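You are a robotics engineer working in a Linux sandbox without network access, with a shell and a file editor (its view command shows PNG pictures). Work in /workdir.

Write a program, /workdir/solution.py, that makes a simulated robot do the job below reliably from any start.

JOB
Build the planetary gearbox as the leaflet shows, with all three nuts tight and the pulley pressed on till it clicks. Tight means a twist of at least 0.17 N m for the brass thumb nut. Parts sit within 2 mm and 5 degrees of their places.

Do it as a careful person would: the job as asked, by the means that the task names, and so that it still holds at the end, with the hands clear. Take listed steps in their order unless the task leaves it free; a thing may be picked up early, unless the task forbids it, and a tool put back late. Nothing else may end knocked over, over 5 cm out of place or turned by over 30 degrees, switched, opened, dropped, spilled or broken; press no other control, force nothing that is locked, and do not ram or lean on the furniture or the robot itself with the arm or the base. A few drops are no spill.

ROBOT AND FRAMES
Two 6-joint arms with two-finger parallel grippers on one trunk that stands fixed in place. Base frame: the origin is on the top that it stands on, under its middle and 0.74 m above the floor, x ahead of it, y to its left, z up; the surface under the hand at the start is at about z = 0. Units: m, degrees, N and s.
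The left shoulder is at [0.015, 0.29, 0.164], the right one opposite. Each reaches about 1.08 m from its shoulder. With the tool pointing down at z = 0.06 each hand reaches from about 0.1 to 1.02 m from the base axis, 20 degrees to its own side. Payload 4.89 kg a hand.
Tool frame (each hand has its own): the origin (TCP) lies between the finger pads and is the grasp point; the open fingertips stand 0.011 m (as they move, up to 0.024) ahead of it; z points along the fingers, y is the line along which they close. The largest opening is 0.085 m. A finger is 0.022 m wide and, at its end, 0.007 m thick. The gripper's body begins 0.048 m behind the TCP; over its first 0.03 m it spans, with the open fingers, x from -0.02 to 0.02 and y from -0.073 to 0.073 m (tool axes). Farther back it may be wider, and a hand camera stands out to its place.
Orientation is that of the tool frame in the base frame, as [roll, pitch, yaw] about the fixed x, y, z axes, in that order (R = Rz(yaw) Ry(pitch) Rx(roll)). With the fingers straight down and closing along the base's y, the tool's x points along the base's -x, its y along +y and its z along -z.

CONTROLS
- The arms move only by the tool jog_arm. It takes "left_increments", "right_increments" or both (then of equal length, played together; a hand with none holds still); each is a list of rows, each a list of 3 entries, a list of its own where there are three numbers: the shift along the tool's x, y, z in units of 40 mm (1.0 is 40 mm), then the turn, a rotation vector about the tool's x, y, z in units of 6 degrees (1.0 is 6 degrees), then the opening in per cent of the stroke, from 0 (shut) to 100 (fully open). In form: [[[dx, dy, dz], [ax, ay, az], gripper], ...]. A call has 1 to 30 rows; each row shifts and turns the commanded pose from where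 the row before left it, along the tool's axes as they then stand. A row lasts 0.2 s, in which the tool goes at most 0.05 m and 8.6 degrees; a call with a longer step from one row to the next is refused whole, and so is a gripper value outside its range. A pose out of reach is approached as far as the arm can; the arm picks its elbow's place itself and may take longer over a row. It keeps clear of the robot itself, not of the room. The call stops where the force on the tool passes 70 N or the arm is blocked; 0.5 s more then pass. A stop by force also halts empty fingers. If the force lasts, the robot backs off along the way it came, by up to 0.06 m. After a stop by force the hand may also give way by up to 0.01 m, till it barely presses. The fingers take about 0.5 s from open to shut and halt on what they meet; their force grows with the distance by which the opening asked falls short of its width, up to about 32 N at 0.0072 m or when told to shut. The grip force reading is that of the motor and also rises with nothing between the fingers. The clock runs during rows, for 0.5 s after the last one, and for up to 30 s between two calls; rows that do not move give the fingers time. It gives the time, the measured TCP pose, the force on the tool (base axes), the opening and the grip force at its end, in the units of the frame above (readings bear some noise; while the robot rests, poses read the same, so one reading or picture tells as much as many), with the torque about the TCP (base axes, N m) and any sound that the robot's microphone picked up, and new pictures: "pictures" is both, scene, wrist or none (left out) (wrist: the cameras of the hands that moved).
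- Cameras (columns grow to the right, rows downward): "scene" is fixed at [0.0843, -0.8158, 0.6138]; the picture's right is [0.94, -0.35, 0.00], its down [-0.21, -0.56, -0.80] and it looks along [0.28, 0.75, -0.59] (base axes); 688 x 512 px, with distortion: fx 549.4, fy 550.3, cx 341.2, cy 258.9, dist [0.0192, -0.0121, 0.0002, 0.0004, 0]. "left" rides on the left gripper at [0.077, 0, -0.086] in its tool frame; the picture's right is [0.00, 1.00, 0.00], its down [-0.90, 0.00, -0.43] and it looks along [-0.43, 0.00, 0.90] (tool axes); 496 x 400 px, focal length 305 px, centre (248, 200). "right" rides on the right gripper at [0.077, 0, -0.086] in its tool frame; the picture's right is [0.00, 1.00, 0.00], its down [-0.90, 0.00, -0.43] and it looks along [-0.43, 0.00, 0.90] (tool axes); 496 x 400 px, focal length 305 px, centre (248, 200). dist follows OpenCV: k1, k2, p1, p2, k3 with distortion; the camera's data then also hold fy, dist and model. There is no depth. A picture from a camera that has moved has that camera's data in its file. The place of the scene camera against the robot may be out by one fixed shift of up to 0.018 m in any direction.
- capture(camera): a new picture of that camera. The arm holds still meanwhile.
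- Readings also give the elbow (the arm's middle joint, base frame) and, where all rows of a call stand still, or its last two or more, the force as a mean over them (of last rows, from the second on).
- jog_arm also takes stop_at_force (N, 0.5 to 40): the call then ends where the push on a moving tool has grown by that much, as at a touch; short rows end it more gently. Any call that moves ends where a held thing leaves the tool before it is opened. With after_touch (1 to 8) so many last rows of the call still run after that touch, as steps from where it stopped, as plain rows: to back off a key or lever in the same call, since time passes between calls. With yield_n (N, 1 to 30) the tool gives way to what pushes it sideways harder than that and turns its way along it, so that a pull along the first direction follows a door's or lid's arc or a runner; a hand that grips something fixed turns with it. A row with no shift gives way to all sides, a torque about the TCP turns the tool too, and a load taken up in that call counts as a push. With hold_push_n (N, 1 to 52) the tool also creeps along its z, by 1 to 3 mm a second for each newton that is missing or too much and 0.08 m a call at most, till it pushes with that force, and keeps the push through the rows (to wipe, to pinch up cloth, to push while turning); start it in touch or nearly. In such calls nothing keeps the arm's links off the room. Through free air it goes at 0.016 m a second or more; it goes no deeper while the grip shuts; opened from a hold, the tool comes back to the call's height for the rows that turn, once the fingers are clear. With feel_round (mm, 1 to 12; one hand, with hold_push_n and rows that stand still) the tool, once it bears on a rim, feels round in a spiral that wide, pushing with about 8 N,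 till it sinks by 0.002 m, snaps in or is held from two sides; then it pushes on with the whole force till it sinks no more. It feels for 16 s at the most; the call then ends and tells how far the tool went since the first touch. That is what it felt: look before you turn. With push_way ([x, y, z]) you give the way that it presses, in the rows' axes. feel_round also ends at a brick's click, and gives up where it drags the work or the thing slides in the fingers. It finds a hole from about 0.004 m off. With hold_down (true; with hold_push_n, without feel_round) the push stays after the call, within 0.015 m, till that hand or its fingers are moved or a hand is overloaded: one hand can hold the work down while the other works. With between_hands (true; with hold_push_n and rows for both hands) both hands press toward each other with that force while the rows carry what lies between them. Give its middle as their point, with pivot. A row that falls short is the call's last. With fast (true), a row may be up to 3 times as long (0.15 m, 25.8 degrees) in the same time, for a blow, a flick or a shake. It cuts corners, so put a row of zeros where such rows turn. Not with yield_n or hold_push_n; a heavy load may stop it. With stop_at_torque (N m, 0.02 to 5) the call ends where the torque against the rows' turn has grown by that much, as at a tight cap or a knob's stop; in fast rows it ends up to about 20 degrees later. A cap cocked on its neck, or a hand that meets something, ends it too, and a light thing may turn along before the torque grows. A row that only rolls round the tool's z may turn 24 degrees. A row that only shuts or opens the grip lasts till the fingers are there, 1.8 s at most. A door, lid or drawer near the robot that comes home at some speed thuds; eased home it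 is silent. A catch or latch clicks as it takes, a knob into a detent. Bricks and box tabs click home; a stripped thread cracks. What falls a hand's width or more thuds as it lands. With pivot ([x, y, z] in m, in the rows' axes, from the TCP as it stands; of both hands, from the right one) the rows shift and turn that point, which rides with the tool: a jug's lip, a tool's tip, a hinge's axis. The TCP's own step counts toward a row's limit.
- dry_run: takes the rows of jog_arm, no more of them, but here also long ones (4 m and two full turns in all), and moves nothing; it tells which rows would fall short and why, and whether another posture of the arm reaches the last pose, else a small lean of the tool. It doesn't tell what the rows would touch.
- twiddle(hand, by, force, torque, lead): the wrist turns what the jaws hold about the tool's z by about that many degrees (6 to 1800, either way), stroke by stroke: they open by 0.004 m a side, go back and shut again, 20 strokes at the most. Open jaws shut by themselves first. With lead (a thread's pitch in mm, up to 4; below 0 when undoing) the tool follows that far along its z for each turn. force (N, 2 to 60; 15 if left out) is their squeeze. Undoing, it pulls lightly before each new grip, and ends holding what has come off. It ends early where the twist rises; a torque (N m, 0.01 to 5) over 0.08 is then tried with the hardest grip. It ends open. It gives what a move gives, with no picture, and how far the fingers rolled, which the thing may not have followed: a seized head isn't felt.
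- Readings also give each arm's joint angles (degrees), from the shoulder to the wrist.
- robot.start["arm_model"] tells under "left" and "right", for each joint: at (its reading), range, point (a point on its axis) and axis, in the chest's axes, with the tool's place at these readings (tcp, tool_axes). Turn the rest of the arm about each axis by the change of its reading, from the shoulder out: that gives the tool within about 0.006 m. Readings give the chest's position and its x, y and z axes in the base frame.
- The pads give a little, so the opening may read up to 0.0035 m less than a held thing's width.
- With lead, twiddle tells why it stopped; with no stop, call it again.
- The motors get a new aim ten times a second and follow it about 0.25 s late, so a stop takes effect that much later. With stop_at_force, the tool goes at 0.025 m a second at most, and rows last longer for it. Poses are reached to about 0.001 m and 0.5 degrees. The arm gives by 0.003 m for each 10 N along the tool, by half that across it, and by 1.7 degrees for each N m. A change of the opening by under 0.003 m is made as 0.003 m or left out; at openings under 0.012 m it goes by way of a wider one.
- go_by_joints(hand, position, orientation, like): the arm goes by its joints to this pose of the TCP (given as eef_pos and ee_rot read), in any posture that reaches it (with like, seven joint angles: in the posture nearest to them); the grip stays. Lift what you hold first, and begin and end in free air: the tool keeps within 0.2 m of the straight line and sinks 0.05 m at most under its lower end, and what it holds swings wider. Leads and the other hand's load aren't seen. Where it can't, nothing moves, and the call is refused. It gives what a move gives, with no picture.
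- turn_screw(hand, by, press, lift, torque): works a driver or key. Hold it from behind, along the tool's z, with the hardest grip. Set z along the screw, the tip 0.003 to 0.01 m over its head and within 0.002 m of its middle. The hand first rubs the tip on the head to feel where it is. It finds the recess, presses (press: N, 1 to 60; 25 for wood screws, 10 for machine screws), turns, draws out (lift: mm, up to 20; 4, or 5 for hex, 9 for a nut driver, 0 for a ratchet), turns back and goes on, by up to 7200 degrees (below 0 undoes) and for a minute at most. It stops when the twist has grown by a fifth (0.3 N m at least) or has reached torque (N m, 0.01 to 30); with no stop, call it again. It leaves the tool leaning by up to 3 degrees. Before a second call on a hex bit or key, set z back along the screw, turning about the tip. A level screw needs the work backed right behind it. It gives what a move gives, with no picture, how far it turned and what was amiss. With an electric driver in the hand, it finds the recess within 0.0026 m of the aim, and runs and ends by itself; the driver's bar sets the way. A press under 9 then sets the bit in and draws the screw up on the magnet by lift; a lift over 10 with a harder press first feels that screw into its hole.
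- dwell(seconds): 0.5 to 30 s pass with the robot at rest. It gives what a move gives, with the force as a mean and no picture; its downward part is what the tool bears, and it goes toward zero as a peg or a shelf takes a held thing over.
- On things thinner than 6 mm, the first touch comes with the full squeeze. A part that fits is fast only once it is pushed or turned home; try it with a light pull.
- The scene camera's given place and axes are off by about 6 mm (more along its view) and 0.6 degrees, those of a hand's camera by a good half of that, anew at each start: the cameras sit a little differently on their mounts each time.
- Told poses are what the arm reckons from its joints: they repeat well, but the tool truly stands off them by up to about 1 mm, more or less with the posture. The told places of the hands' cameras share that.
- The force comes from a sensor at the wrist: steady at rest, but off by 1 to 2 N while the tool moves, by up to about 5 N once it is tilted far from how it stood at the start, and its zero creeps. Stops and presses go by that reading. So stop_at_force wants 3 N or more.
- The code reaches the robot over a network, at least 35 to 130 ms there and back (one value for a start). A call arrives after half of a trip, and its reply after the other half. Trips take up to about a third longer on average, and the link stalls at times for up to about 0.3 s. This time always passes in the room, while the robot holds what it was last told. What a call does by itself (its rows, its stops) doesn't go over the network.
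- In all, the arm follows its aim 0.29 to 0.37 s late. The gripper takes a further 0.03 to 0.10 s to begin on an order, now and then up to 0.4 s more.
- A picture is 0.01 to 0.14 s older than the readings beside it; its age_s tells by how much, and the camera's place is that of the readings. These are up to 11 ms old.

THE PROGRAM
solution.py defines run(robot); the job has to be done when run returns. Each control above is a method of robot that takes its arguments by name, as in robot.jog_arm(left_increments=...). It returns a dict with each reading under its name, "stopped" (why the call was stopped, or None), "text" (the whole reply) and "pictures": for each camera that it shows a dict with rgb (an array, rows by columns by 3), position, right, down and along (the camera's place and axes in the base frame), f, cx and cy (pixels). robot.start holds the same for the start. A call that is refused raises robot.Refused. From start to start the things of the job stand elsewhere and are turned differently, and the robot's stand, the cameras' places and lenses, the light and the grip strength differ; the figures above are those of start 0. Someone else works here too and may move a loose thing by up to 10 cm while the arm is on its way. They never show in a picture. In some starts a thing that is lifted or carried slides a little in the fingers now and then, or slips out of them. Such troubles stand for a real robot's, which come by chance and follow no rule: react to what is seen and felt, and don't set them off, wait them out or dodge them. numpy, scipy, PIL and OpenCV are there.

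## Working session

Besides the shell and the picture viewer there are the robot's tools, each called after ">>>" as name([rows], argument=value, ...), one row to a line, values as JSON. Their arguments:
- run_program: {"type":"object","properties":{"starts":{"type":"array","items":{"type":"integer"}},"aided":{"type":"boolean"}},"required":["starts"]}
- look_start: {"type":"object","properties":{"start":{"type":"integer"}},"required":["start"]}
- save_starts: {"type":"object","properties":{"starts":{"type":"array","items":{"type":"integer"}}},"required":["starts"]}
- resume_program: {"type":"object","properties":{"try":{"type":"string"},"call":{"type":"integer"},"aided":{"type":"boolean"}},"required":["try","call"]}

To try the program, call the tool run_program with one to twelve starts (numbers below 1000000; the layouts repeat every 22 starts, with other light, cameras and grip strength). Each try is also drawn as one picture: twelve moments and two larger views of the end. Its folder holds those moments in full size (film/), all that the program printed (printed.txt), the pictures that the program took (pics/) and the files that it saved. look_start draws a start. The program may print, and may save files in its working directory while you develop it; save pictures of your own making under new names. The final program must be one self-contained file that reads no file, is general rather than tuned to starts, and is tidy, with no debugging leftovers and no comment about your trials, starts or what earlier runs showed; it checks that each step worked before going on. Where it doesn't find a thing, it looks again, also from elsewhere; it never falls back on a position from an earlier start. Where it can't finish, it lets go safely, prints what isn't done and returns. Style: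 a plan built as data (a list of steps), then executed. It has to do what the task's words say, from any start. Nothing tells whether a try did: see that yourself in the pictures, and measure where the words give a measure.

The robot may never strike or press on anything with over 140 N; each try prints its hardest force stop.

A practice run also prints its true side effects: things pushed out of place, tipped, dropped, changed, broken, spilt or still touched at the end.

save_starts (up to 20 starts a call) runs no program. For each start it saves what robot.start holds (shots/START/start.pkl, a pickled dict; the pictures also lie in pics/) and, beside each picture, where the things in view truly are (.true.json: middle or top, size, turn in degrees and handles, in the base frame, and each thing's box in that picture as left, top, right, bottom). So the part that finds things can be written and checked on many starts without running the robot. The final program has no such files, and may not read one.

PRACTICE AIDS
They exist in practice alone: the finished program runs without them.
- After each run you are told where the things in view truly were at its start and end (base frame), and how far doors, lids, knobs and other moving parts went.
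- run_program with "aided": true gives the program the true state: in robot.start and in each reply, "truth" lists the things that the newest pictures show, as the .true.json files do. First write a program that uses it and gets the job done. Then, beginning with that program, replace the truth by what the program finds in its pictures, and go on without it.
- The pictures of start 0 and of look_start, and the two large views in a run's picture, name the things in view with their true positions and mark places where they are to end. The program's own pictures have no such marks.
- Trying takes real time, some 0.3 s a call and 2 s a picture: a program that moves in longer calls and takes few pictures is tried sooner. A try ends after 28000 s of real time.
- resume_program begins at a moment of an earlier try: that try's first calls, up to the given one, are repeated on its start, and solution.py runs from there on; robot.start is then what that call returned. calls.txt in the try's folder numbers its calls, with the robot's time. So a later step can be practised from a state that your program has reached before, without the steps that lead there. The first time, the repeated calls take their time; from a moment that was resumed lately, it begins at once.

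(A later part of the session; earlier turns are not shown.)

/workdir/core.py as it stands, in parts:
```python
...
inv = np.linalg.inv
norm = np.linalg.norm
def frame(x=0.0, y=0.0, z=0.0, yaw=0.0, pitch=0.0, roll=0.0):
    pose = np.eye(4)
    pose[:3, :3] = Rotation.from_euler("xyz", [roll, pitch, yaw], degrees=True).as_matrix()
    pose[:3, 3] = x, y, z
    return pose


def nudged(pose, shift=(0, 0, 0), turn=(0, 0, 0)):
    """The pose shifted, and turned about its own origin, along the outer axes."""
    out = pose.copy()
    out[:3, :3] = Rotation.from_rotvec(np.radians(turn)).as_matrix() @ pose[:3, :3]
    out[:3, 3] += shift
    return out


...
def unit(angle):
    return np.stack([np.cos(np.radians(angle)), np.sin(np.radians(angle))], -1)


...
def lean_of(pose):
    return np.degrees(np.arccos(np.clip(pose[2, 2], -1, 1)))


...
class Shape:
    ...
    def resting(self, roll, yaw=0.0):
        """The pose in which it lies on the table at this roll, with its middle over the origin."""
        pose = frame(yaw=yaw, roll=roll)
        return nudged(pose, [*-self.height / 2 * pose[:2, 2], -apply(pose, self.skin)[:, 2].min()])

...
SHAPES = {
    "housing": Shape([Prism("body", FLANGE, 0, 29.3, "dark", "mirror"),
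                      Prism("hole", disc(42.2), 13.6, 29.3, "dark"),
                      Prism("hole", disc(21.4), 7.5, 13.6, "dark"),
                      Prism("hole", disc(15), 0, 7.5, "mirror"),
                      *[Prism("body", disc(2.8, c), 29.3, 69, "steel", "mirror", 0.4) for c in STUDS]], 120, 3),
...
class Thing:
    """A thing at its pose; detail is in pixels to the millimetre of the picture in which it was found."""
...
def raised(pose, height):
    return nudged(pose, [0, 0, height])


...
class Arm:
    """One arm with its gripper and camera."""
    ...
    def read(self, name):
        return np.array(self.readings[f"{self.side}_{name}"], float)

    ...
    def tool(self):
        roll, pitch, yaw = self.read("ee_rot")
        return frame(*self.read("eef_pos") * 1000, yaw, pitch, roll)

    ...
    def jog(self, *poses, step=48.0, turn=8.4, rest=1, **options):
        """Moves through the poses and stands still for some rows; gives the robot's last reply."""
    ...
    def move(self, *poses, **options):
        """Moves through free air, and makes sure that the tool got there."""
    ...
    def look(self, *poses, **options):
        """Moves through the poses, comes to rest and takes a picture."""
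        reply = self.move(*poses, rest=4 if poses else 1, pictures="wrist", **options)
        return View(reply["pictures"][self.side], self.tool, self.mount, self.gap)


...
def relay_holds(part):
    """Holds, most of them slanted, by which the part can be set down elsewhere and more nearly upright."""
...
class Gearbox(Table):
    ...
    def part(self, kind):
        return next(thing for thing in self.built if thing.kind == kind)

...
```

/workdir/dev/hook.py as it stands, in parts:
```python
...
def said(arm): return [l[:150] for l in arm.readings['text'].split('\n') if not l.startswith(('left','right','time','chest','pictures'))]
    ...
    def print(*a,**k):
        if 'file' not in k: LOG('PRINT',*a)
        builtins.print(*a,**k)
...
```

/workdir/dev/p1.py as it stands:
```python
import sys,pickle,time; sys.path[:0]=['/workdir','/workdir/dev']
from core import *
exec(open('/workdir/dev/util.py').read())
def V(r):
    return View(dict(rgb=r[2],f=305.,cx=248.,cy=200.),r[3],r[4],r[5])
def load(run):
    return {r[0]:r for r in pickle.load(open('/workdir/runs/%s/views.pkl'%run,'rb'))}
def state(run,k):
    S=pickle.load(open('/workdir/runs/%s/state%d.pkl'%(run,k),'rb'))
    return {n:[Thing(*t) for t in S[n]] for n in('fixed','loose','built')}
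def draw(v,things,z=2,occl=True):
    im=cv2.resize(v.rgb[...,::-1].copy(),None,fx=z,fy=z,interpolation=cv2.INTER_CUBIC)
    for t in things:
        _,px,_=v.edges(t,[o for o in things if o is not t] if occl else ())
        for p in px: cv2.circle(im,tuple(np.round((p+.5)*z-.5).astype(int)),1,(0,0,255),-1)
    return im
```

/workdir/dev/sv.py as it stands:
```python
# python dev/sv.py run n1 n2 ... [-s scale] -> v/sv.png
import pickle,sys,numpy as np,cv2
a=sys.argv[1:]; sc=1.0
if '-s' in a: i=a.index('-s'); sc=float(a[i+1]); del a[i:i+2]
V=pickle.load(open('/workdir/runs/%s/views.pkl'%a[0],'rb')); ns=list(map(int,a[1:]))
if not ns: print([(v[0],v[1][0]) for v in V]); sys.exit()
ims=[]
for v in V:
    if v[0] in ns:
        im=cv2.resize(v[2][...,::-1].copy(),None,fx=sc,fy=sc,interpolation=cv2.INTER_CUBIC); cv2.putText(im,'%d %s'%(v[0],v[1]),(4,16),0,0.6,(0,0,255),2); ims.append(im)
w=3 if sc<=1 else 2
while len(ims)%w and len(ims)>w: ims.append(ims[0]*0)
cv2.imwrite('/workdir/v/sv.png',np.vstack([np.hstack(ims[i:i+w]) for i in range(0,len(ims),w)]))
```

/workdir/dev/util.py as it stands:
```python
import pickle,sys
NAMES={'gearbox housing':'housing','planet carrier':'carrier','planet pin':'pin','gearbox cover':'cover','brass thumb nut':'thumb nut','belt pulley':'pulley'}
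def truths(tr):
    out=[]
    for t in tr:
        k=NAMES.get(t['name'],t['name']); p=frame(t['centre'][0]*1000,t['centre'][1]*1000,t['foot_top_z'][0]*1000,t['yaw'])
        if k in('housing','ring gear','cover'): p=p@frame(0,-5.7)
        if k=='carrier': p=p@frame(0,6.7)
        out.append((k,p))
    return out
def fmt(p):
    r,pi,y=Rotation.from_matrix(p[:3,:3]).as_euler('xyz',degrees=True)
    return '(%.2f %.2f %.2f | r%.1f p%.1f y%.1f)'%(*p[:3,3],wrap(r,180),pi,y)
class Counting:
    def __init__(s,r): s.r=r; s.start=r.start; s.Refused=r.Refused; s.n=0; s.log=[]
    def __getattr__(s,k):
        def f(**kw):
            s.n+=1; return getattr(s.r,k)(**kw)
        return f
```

View /workdir/v/a.png

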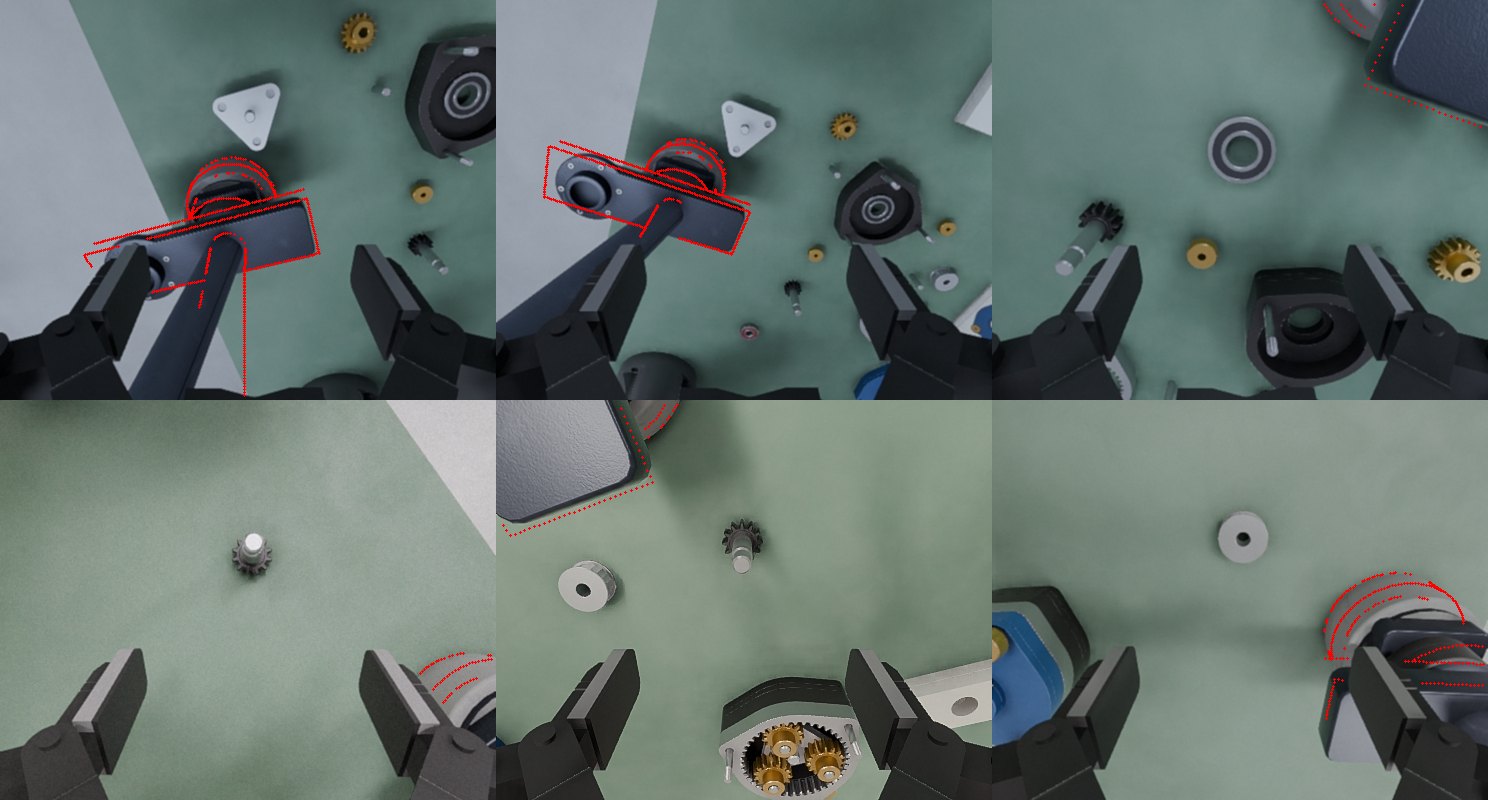

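View /workdir/runs/013_start5/film.png

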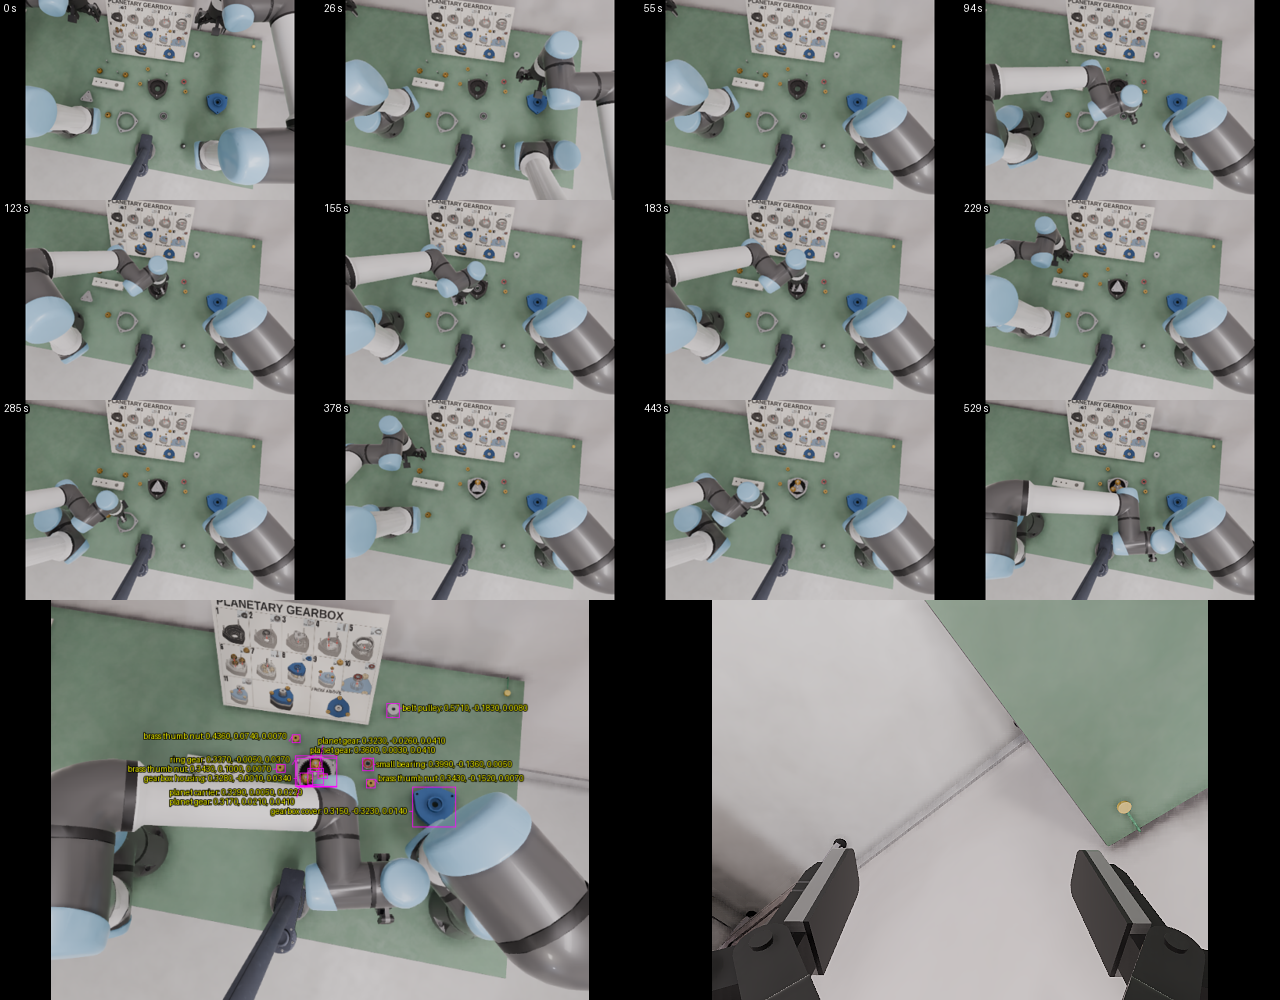

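```bash
cd /workdir && python - <<'E'
import pickle
s=pickle.load(open('shots/0/start.pkl','rb')); import pprint; print(s['arm_model']['left']['range'], s['arm_model']['left']['at'],s['left_joint angles'])
E
sed -n 224,256p runs/013_start5/calls.txt | tr '\n' ';'
```

```text
[[-170.0, 170.0], [-95.0, 112.0], [0.0, 0.0], [2.0, 164.0], [-66.0, 273.0], [-170.0, 170.0], [-175.0, 175.0]] [19.06, 10.08, 0.0, 83.57, 93.63, 89.99, 19.13] [19.1, 10.1, 0.0, 83.6, 93.6, 90.0, 19.1]
224 483.6 s jog_arm;225 484.8 s dry_run;226 487.3 s jog_arm;227 487.4 s dry_run;228 487.5 s dry_run;229 487.6 s dry_run;230 487.6 s dry_run;231 487.7 s dry_run;232 487.7 s dry_run;233 487.8 s dry_run;234 487.8 s dry_run;235 487.9 s dry_run;236 487.9 s dry_run;237 488.0 s dry_run;238 488.1 s dry_run;239 488.1 s dry_run;240 488.2 s dry_run;241 488.2 s dry_run;242 488.3 s dry_run;243 488.3 s dry_run;244 489.0 s dry_run;245 489.0 s dry_run;246 489.1 s dry_run;247 489.1 s dry_run;248 489.2 s dry_run;249 495.9 s jog_arm;250 496.0 s dry_run;251 501.9 s jog_arm;252 508.0 s jog_arm;253 508.0 s dry_run;254 514.3 s jog_arm;255 516.6 s jog_arm;256 516.8 s dry_run;
```

```bash
cd /workdir && cat > dev/x1.py <<'E'
def run(robot):
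    robot.start['arm_model']=pickle.load(open('/workdir/shots/0/start.pkl','rb'))['arm_model']
    arm=Arm(robot,'left',dict(robot.start)); arm.opening=0
    home=raised(arm.tool,-14); t0=time.time()
    def show(tag): print('  ',tag,fmt(inv(home)@arm.tool),arm.read('wrist_force')@home[:3,:3],'%.1f'%arm.gap,arm.readings['time_s'],[s[:60] for s in said(arm)])
    def settle(pose):
        for k in range(4):
            arm.move(pose@frame(z=-5),pose,step=6)
            if norm((arm.tool-pose)[:2,3])<0.2: break
        return k
    for i,(dx,dy) in enumerate([(0,0),(0,.5),(0,-.5),(.6,0),(-.6,0),(0,1),(0,-1),(1.1,0),(-1.1,0),(1.6,0),(-1.6,0),(0,0)]):
        k=settle(raised(home@frame(dx,dy),9)); print('trial',dx,dy,'settles',k+1,'%.0f'%(time.time()-t0)); show('above')
        arm.jog(raised(arm.tool,-11),step=1.2,stop_at_force=4); show('lowered')
        if arm.tool[2,3]-home[2,3]>1.5:
            c=arm.tool
            if i%2:
                arm.jog(rest=4,hold_push_n=5); show('push')
                c=arm.tool
                arm.jog(*[c@frame(*r*unit(a)) for r,a in zip(np.linspace(.6,1.4,16),np.arange(16)*45)],c,hold_push_n=5); show('circle')
            else:
                try: arm.jog(rest=10,hold_push_n=6,yield_n=1.5); show('yield')
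                except robot.Refused as e: print(e)
                if arm.tool[2,3]-home[2,3]>1.5: arm.jog(rest=3,hold_push_n=6,feel_round=1); show('feel1')
        arm.move(raised(arm.tool,home[2,3]+10-arm.tool[2,3]),step=4)
    v=arm.look(raised(arm.tool,50))
E
(cat core.py dev/util.py; sed -n '/^def said/p' dev/hook.py; echo "import time"; cat dev/x1.py) > solution.py
```

```text
(no output)
```

>>> resume_program(try="013_start1", call=109, aided=true)

```text
start 1: the program ran to its end; ended at 399 s after 76 calls; force stops 0; side effects: gb pin2 is still touched; picture: runs/014_start1/film.png
truly, at the start (base frame, m): gearbox housing middle [0.308, 0.028, 0.034], turned -92.0 degrees; large bearing middle [0.186, 0.104, 0.006], turned -12.0 degrees; planet carrier middle [0.191, 0.299, 0.021], turned -38.0 degrees; planet pin middle [0.126, 0.129, 0.015], turned -146.0 degrees; planet gear middle [0.211, -0.115, 0.011], turned 88.0 degrees; planet pin middle [0.408, -0.033, 0.015], turned -52.0 degrees; planet gear middle [0.426, 0.138, 0.011], turned -25.0 degrees; planet pin middle [0.366, -0.064, 0.015], turned -11.0 degrees; planet gear middle [0.364, 0.365, 0.011], turned 120.0 degrees; ring gear middle [0.314, -0.146, 0.007], turned -97.0 degrees; sun gear middle [0.126, 0.041, 0.03], turned -17.0 degrees; gearbox cover middle [0.249, -0.302, 0.014], turned -166.0 degrees; small bearing middle [0.494, -0.333, 0.005], turned -47.0 degrees; brass thumb nut middle [0.397, 0.041, 0.007], turned 61.0 degrees; brass thumb nut middle [0.433, -0.232, 0.007], turned -175.0 degrees; brass thumb nut middle [0.442, -0.068, 0.007], turned -103.0 degrees
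truly, at the end (base frame, m): gearbox housing middle [0.308, 0.028, 0.034], turned -92.0 degrees; large bearing middle [0.303, 0.028, 0.014], turned -31.0 degrees; planet carrier middle [0.297, 0.028, 0.022], turned -90.0 degrees; planet pin middle [0.317, 0.051, 0.039], turned -68.0 degrees; planet gear middle [0.211, -0.115, 0.011], turned 88.0 degrees; planet pin middle [0.408, -0.033, 0.015], turned -52.0 degrees; planet gear middle [0.426, 0.138, 0.011], turned -25.0 degrees; planet pin middle [0.276, 0.028, 0.096], turned -3.0 degrees; planet gear middle [0.364, 0.365, 0.011], turned 120.0 degrees; ring gear middle [0.314, -0.146, 0.007], turned -97.0 degrees; sun gear middle [0.126, 0.041, 0.03], turned -17.0 degrees; gearbox cover middle [0.249, -0.302, 0.014], turned -166.0 degrees; small bearing middle [0.494, -0.333, 0.005], turned -47.0 degrees; brass thumb nut middle [0.397, 0.041, 0.007], turned 61.0 degrees; brass thumb nut middle [0.433, -0.232, 0.007], turned -175.0 degrees; brass thumb nut middle [0.442, -0.068, 0.007], turned -103.0 degrees
0.20 | r-0.1 p0.4 y-0.0) [ 2.56894172 -2.59648949 -7.29100684] 8.0 298.8 []
trial 0 -1 settles 4 99
   above (0.09 -0.58 -9.40 | r-0.1 p-0.3 y0.0) [-0.48878055 -1.13725539 -0.99887124] 8.0 305.8 []
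   lowered (0.22 -0.54 -0.10 | r-0.1 p-0.3 y0.0) [-0.88616178 -0.83339461 -0.90009484] 8.0 308.6 ['stopped in row 11 (left hand): the force on the tool changed']
trial 1.1 0 settles 4 113
   above (0.83 -0.26 -9.00 | r0.2 p0.0 y-0.0) [-0.18579122 -0.73934963 -0.59903569] 8.0 315.4 []
   lowered (0.78 -0.47 -0.30 | r0.2 p0.1 y-0.0) [-0.40741934 -1.19991249 -2.09862324] 8.0 318.2 ['stopped in row 11 (left hand): the force on the tool changed']
trial -1.1 0 settles 2 125
   above (-1.20 0.04 -8.60 | r-0.1 p-0.3 y0.0) [ 0.36637036 -1.66518636 -0.99645731] 8.0 322.3 []
   lowered (-0.99 -0.00 -6.80 | r-0.2 p-0.3 y0.0) [-0.18334776 -0.74179308 -1.99903142] 8.0 323.8 ['stopped in row 4 (left hand): the force on the tool changed ']
   yield (-1.03 -0.22 -6.60 | r-0.1 p-0.3 y0.0) [ 0.57802127 -1.07317134 -4.49713183] 8.0 326.6 []
   feel1 (-1.15 -0.38 -6.40 | r0.0 p-0.2 y-0.3) [-2.10643741 -1.7906206  -5.80056888] 8.0 343.7 ['the left tool went since the first touch: [-0.0004, -0.0001,']
trial 1.6 0 settles 4 179
   above (1.53 -0.17 -9.00 | r-0.2 p0.0 y0.1) [-0.17153878 -1.37968079 -0.69789353] 8.0 350.3 []
   lowered (1.26 -0.33 0.00 | r-0.2 p0.0 y0.1) [-0.25455887 -1.81996859 -1.2972718 ] 8.0 353.0 ['stopped in row 10 (left hand): the force on the tool changed']
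trial -1.6 0 settles 4 195
   above (-2.46 0.37 -9.10 | r-0.2 p-0.0 y-0.4) [-0.48930414 -1.13673179 -0.69887216] 8.0 359.8 []
   lowered (-2.64 0.63 -6.91 | r-0.2 p-0.0 y-0.4) [ 0.20905847 -1.54528265 -1.89694388] 8.0 361.4 ['stopped in row 5 (left hand): the force on the tool changed ']
   yield (-2.61 0.35 -6.61 | r-0.1 p-0.0 y-0.4) [ 1.24860268 -2.34167366 -5.79375144] 8.0 364.1 []
   feel1 (-2.54 0.93 -6.41 | r0.1 p-0.1 y-0.4) [ 0.77867497 -1.4793667  -6.99608029] 8.0 381.1 ['the left tool went since the first touch: [0.0002, 0.0005, -']
trial 0 0 settles 4 259
   above (-0.83 -0.13 -9.20 | r0.1 p0.4 y-0.2) [-0.28908595 -1.03788786 -0.29869401] 8.0 387.7 []
   lowered (-0.41 0.43 -6.10 | r0.1 p0.3 y-0.3) [-0.03598589 -1.86095436 -0.69681696] 8.0 389.4 ['stopped in row 5 (left hand): the force on the tool changed ']
   push (-0.19 0.40 -2.10 | r0.1 p0.4 y-0.2) [-0.21942009 -2.09805721  0.00327884] 8.0 390.9 []
   circle (-0.12 -0.16 0.20 | r0.3 p0.4 y-0.2) [ 1.4703428  -4.52571668 -6.88955591] 8.0 395.2 []
```

```bash
cd /workdir; cat runs/014_start1/printed.txt | cut -c1-150 | head -42
```

```text
trial 0 0 settles 1 2
   above (0.17 -0.14 -9.20 | r-0.0 p-0.1 y0.0) [ 0.41372807 -0.94628633 -1.39763059] 8.0 242.4 []
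   lowered (0.18 0.24 -0.50 | r0.0 p0.0 y-0.0) [ 0.05497626 -0.92400483 -1.99829745] 8.0 245.3 ['stopped in row 11 (left hand): the force on the tool 
trial 0 0.5 settles 4 14
   above (0.45 -0.10 -8.80 | r-0.0 p-0.1 y0.0) [-0.44814317 -0.91623882 -0.19918363] 8.0 252.1 []
   lowered (0.32 -0.24 -0.40 | r0.0 p0.0 y-0.0) [-0.54777271 -1.21844224 -1.99883555] 8.0 254.7 ['stopped in row 10 (left hand): the force on the tool
trial 0 -0.5 settles 4 27
   above (-0.33 -0.63 -8.70 | r-0.0 p-0.1 y0.0) [-0.80724404 -0.89360826 -0.5998511 ] 8.0 261.6 []
   lowered (-0.36 -0.99 -5.10 | r-0.0 p-0.1 y0.0) [ 0.09439191 -0.70176654 -0.49861196] 8.0 263.3 ['stopped in row 6 (left hand): the force on the too
   yield (-0.21 -1.10 -0.20 | r-0.0 p-0.1 y0.0) [ 1.97832525 -1.38924801 -6.29414166] 8.0 266.0 []
trial 0.6 0 settles 4 43
   above (0.42 0.68 -9.00 | r-0.0 p-0.1 y0.0) [-0.21357242 -1.59930109 -0.69758358] 8.0 272.9 []
   lowered (0.42 0.06 -0.30 | r-0.3 p0.3 y-0.0) [-0.22625407 -0.96054072 -1.498723  ] 8.0 275.7 ['stopped in row 11 (left hand): the force on the tool
trial -0.6 0 settles 2 52
   above (-0.64 0.11 -9.20 | r0.1 p-0.1 y0.0) [ 0.04432811 -1.92256428 -1.19657078] 8.0 279.9 []
   lowered (-0.57 0.05 -6.20 | r0.1 p0.0 y-0.0) [ 0.41014933 -1.44731138 -1.99676421] 8.0 281.6 ['stopped in row 5 (left hand): the force on the tool 
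   yield (-0.28 -0.04 -0.50 | r0.1 p0.0 y-0.0) [ 0.18729947 -1.90665252 -2.79635389] 8.0 284.3 []
trial 0 1 settles 4 67
   above (-0.19 1.03 -8.90 | r0.1 p-0.1 y0.0) [-0.19076623 -1.23897841 -0.39817174] 8.0 291.1 []
   lowered (-0.22 0.67 -5.90 | r0.1 p-0.1 y0.0) [ 0.28640542 -1.60392551 -0.69670288] 8.0 292.9 ['stopped in row 6 (left hand): the force on the tool 
   push (-0.11 0.33 -5.40 | r0.1 p0.0 y-0.0) [ 1.38651259 -2.32070046 -4.49354339] 8.0 294.4 []
   circle (0.24 0.32 -0.20 | r-0.1 p0.4 y-0.0) [ 2.56894172 -2.59648949 -7.29100684] 8.0 298.8 []
trial 0 -1 settles 4 99
   above (0.09 -0.58 -9.40 | r-0.1 p-0.3 y0.0) [-0.48878055 -1.13725539 -0.99887124] 8.0 305.8 []
   lowered (0.22 -0.54 -0.10 | r-0.1 p-0.3 y0.0) [-0.88616178 -0.83339461 -0.90009484] 8.0 308.6 ['stopped in row 11 (left hand): the force on the too
trial 1.1 0 settles 4 113
   above (0.83 -0.26 -9.00 | r0.2 p0.0 y-0.0) [-0.18579122 -0.73934963 -0.59903569] 8.0 315.4 []
   lowered (0.78 -0.47 -0.30 | r0.2 p0.1 y-0.0) [-0.40741934 -1.19991249 -2.09862324] 8.0 318.2 ['stopped in row 11 (left hand): the force on the tool
trial -1.1 0 settles 2 125
   above (-1.20 0.04 -8.60 | r-0.1 p-0.3 y0.0) [ 0.36637036 -1.66518636 -0.99645731] 8.0 322.3 []
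   lowered (-0.99 -0.00 -6.80 | r-0.2 p-0.3 y0.0) [-0.18334776 -0.74179308 -1.99903142] 8.0 323.8 ['stopped in row 4 (left hand): the force on the too
   yield (-1.03 -0.22 -6.60 | r-0.1 p-0.3 y0.0) [ 0.57802127 -1.07317134 -4.49713183] 8.0 326.6 []
   feel1 (-1.15 -0.38 -6.40 | r0.0 p-0.2 y-0.3) [-2.10643741 -1.7906206  -5.80056888] 8.0 343.7 ['the left tool went since the first touch: [-0.0004, 
trial 1.6 0 settles 4 179
   above (1.53 -0.17 -9.00 | r-0.2 p0.0 y0.1) [-0.17153878 -1.37968079 -0.69789353] 8.0 350.3 []
   lowered (1.26 -0.33 0.00 | r-0.2 p0.0 y0.1) [-0.25455887 -1.81996859 -1.2972718 ] 8.0 353.0 ['stopped in row 10 (left hand): the force on the tool 
trial -1.6 0 settles 4 195
   above (-2.46 0.37 -9.10 | r-0.2 p-0.0 y-0.4) [-0.48930414 -1.13673179 -0.69887216] 8.0 359.8 []
   lowered (-2.64 0.63 -6.91 | r-0.2 p-0.0 y-0.4) [ 0.20905847 -1.54528265 -1.89694388] 8.0 361.4 ['stopped in row 5 (left hand): the force on the too
   yield (-2.61 0.35 -6.61 | r-0.1 p-0.0 y-0.4) [ 1.24860268 -2.34167366 -5.79375144] 8.0 364.1 []
   feel1 (-2.54 0.93 -6.41 | r0.1 p-0.1 y-0.4) [ 0.77867497 -1.4793667  -6.99608029] 8.0 381.1 ['the left tool went since the first touch: [0.0002, 0.
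trial 0 0 settles 4 259
```

```bash
cd /workdir
cd dev && cat > p4.py <<'E'
from p1 import *
for kind,roll in (('thumb nut',180),('thumb nut',90),('thumb nut',48),('planet gear',180)):
    s=SHAPES[kind]; part=Thing(kind,nudged(s.resting(roll,20),[350,100,0])); t=time.time()
    H=sorted(relay_holds(part),key=lambda h:h.cost); print(kind,roll,len(H),'%.1fs'%(time.time()-t))
    for h in H[:4]: print('  ',round(h.cost,1),fmt(h.tool),round(lean_of(h.landing)),round(180-lean_of(h.landing@inv(h.part.pose)@h.tool)))
E
python p4.py
```

```text
thumb nut 180 168 0.2s
   72.5 (350.00 100.00 25.92 | r0.0 p0.0 y-70.0) 180 0
   72.5 (350.00 100.00 25.92 | r0.0 p0.0 y110.0) 180 0
   72.5 (350.00 100.00 25.92 | r0.0 p0.0 y-85.0) 180 0
   72.5 (350.00 100.00 25.92 | r0.0 p0.0 y95.0) 180 0
thumb nut 90 80 0.1s
   19.5 (355.41 85.14 27.95 | r0.0 p30.0 y-70.0) 0 60
   19.5 (355.41 85.14 27.95 | r0.0 p-30.0 y110.0) 0 60
   20.1 (356.09 83.26 27.55 | r0.0 p35.0 y-70.0) 0 55
   20.1 (356.09 83.26 27.55 | r0.0 p-35.0 y110.0) 0 55
thumb nut 48 68 0.1s
   13.9 (354.06 88.84 27.88 | r0.0 p25.0 y-70.0) 0 23
   13.9 (354.06 88.84 27.88 | r0.0 p-25.0 y110.0) 0 23
   14.0 (353.87 89.36 28.35 | r0.0 p20.0 y-70.0) 0 28
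   14.0 (353.87 89.36 28.35 | r0.0 p-20.0 y110.0) 0 28
planet gear 180 216 0.5s
   48.7 (354.52 87.58 29.22 | r0.0 p45.0 y-70.0) 90 45
   48.7 (354.52 87.58 29.22 | r0.0 p-45.0 y110.0) 90 45
   48.7 (351.15 86.83 29.22 | r0.0 p45.0 y-85.0) 90 45
   48.7 (351.15 86.83 29.22 | r0.0 p-45.0 y95.0) 90 45
```

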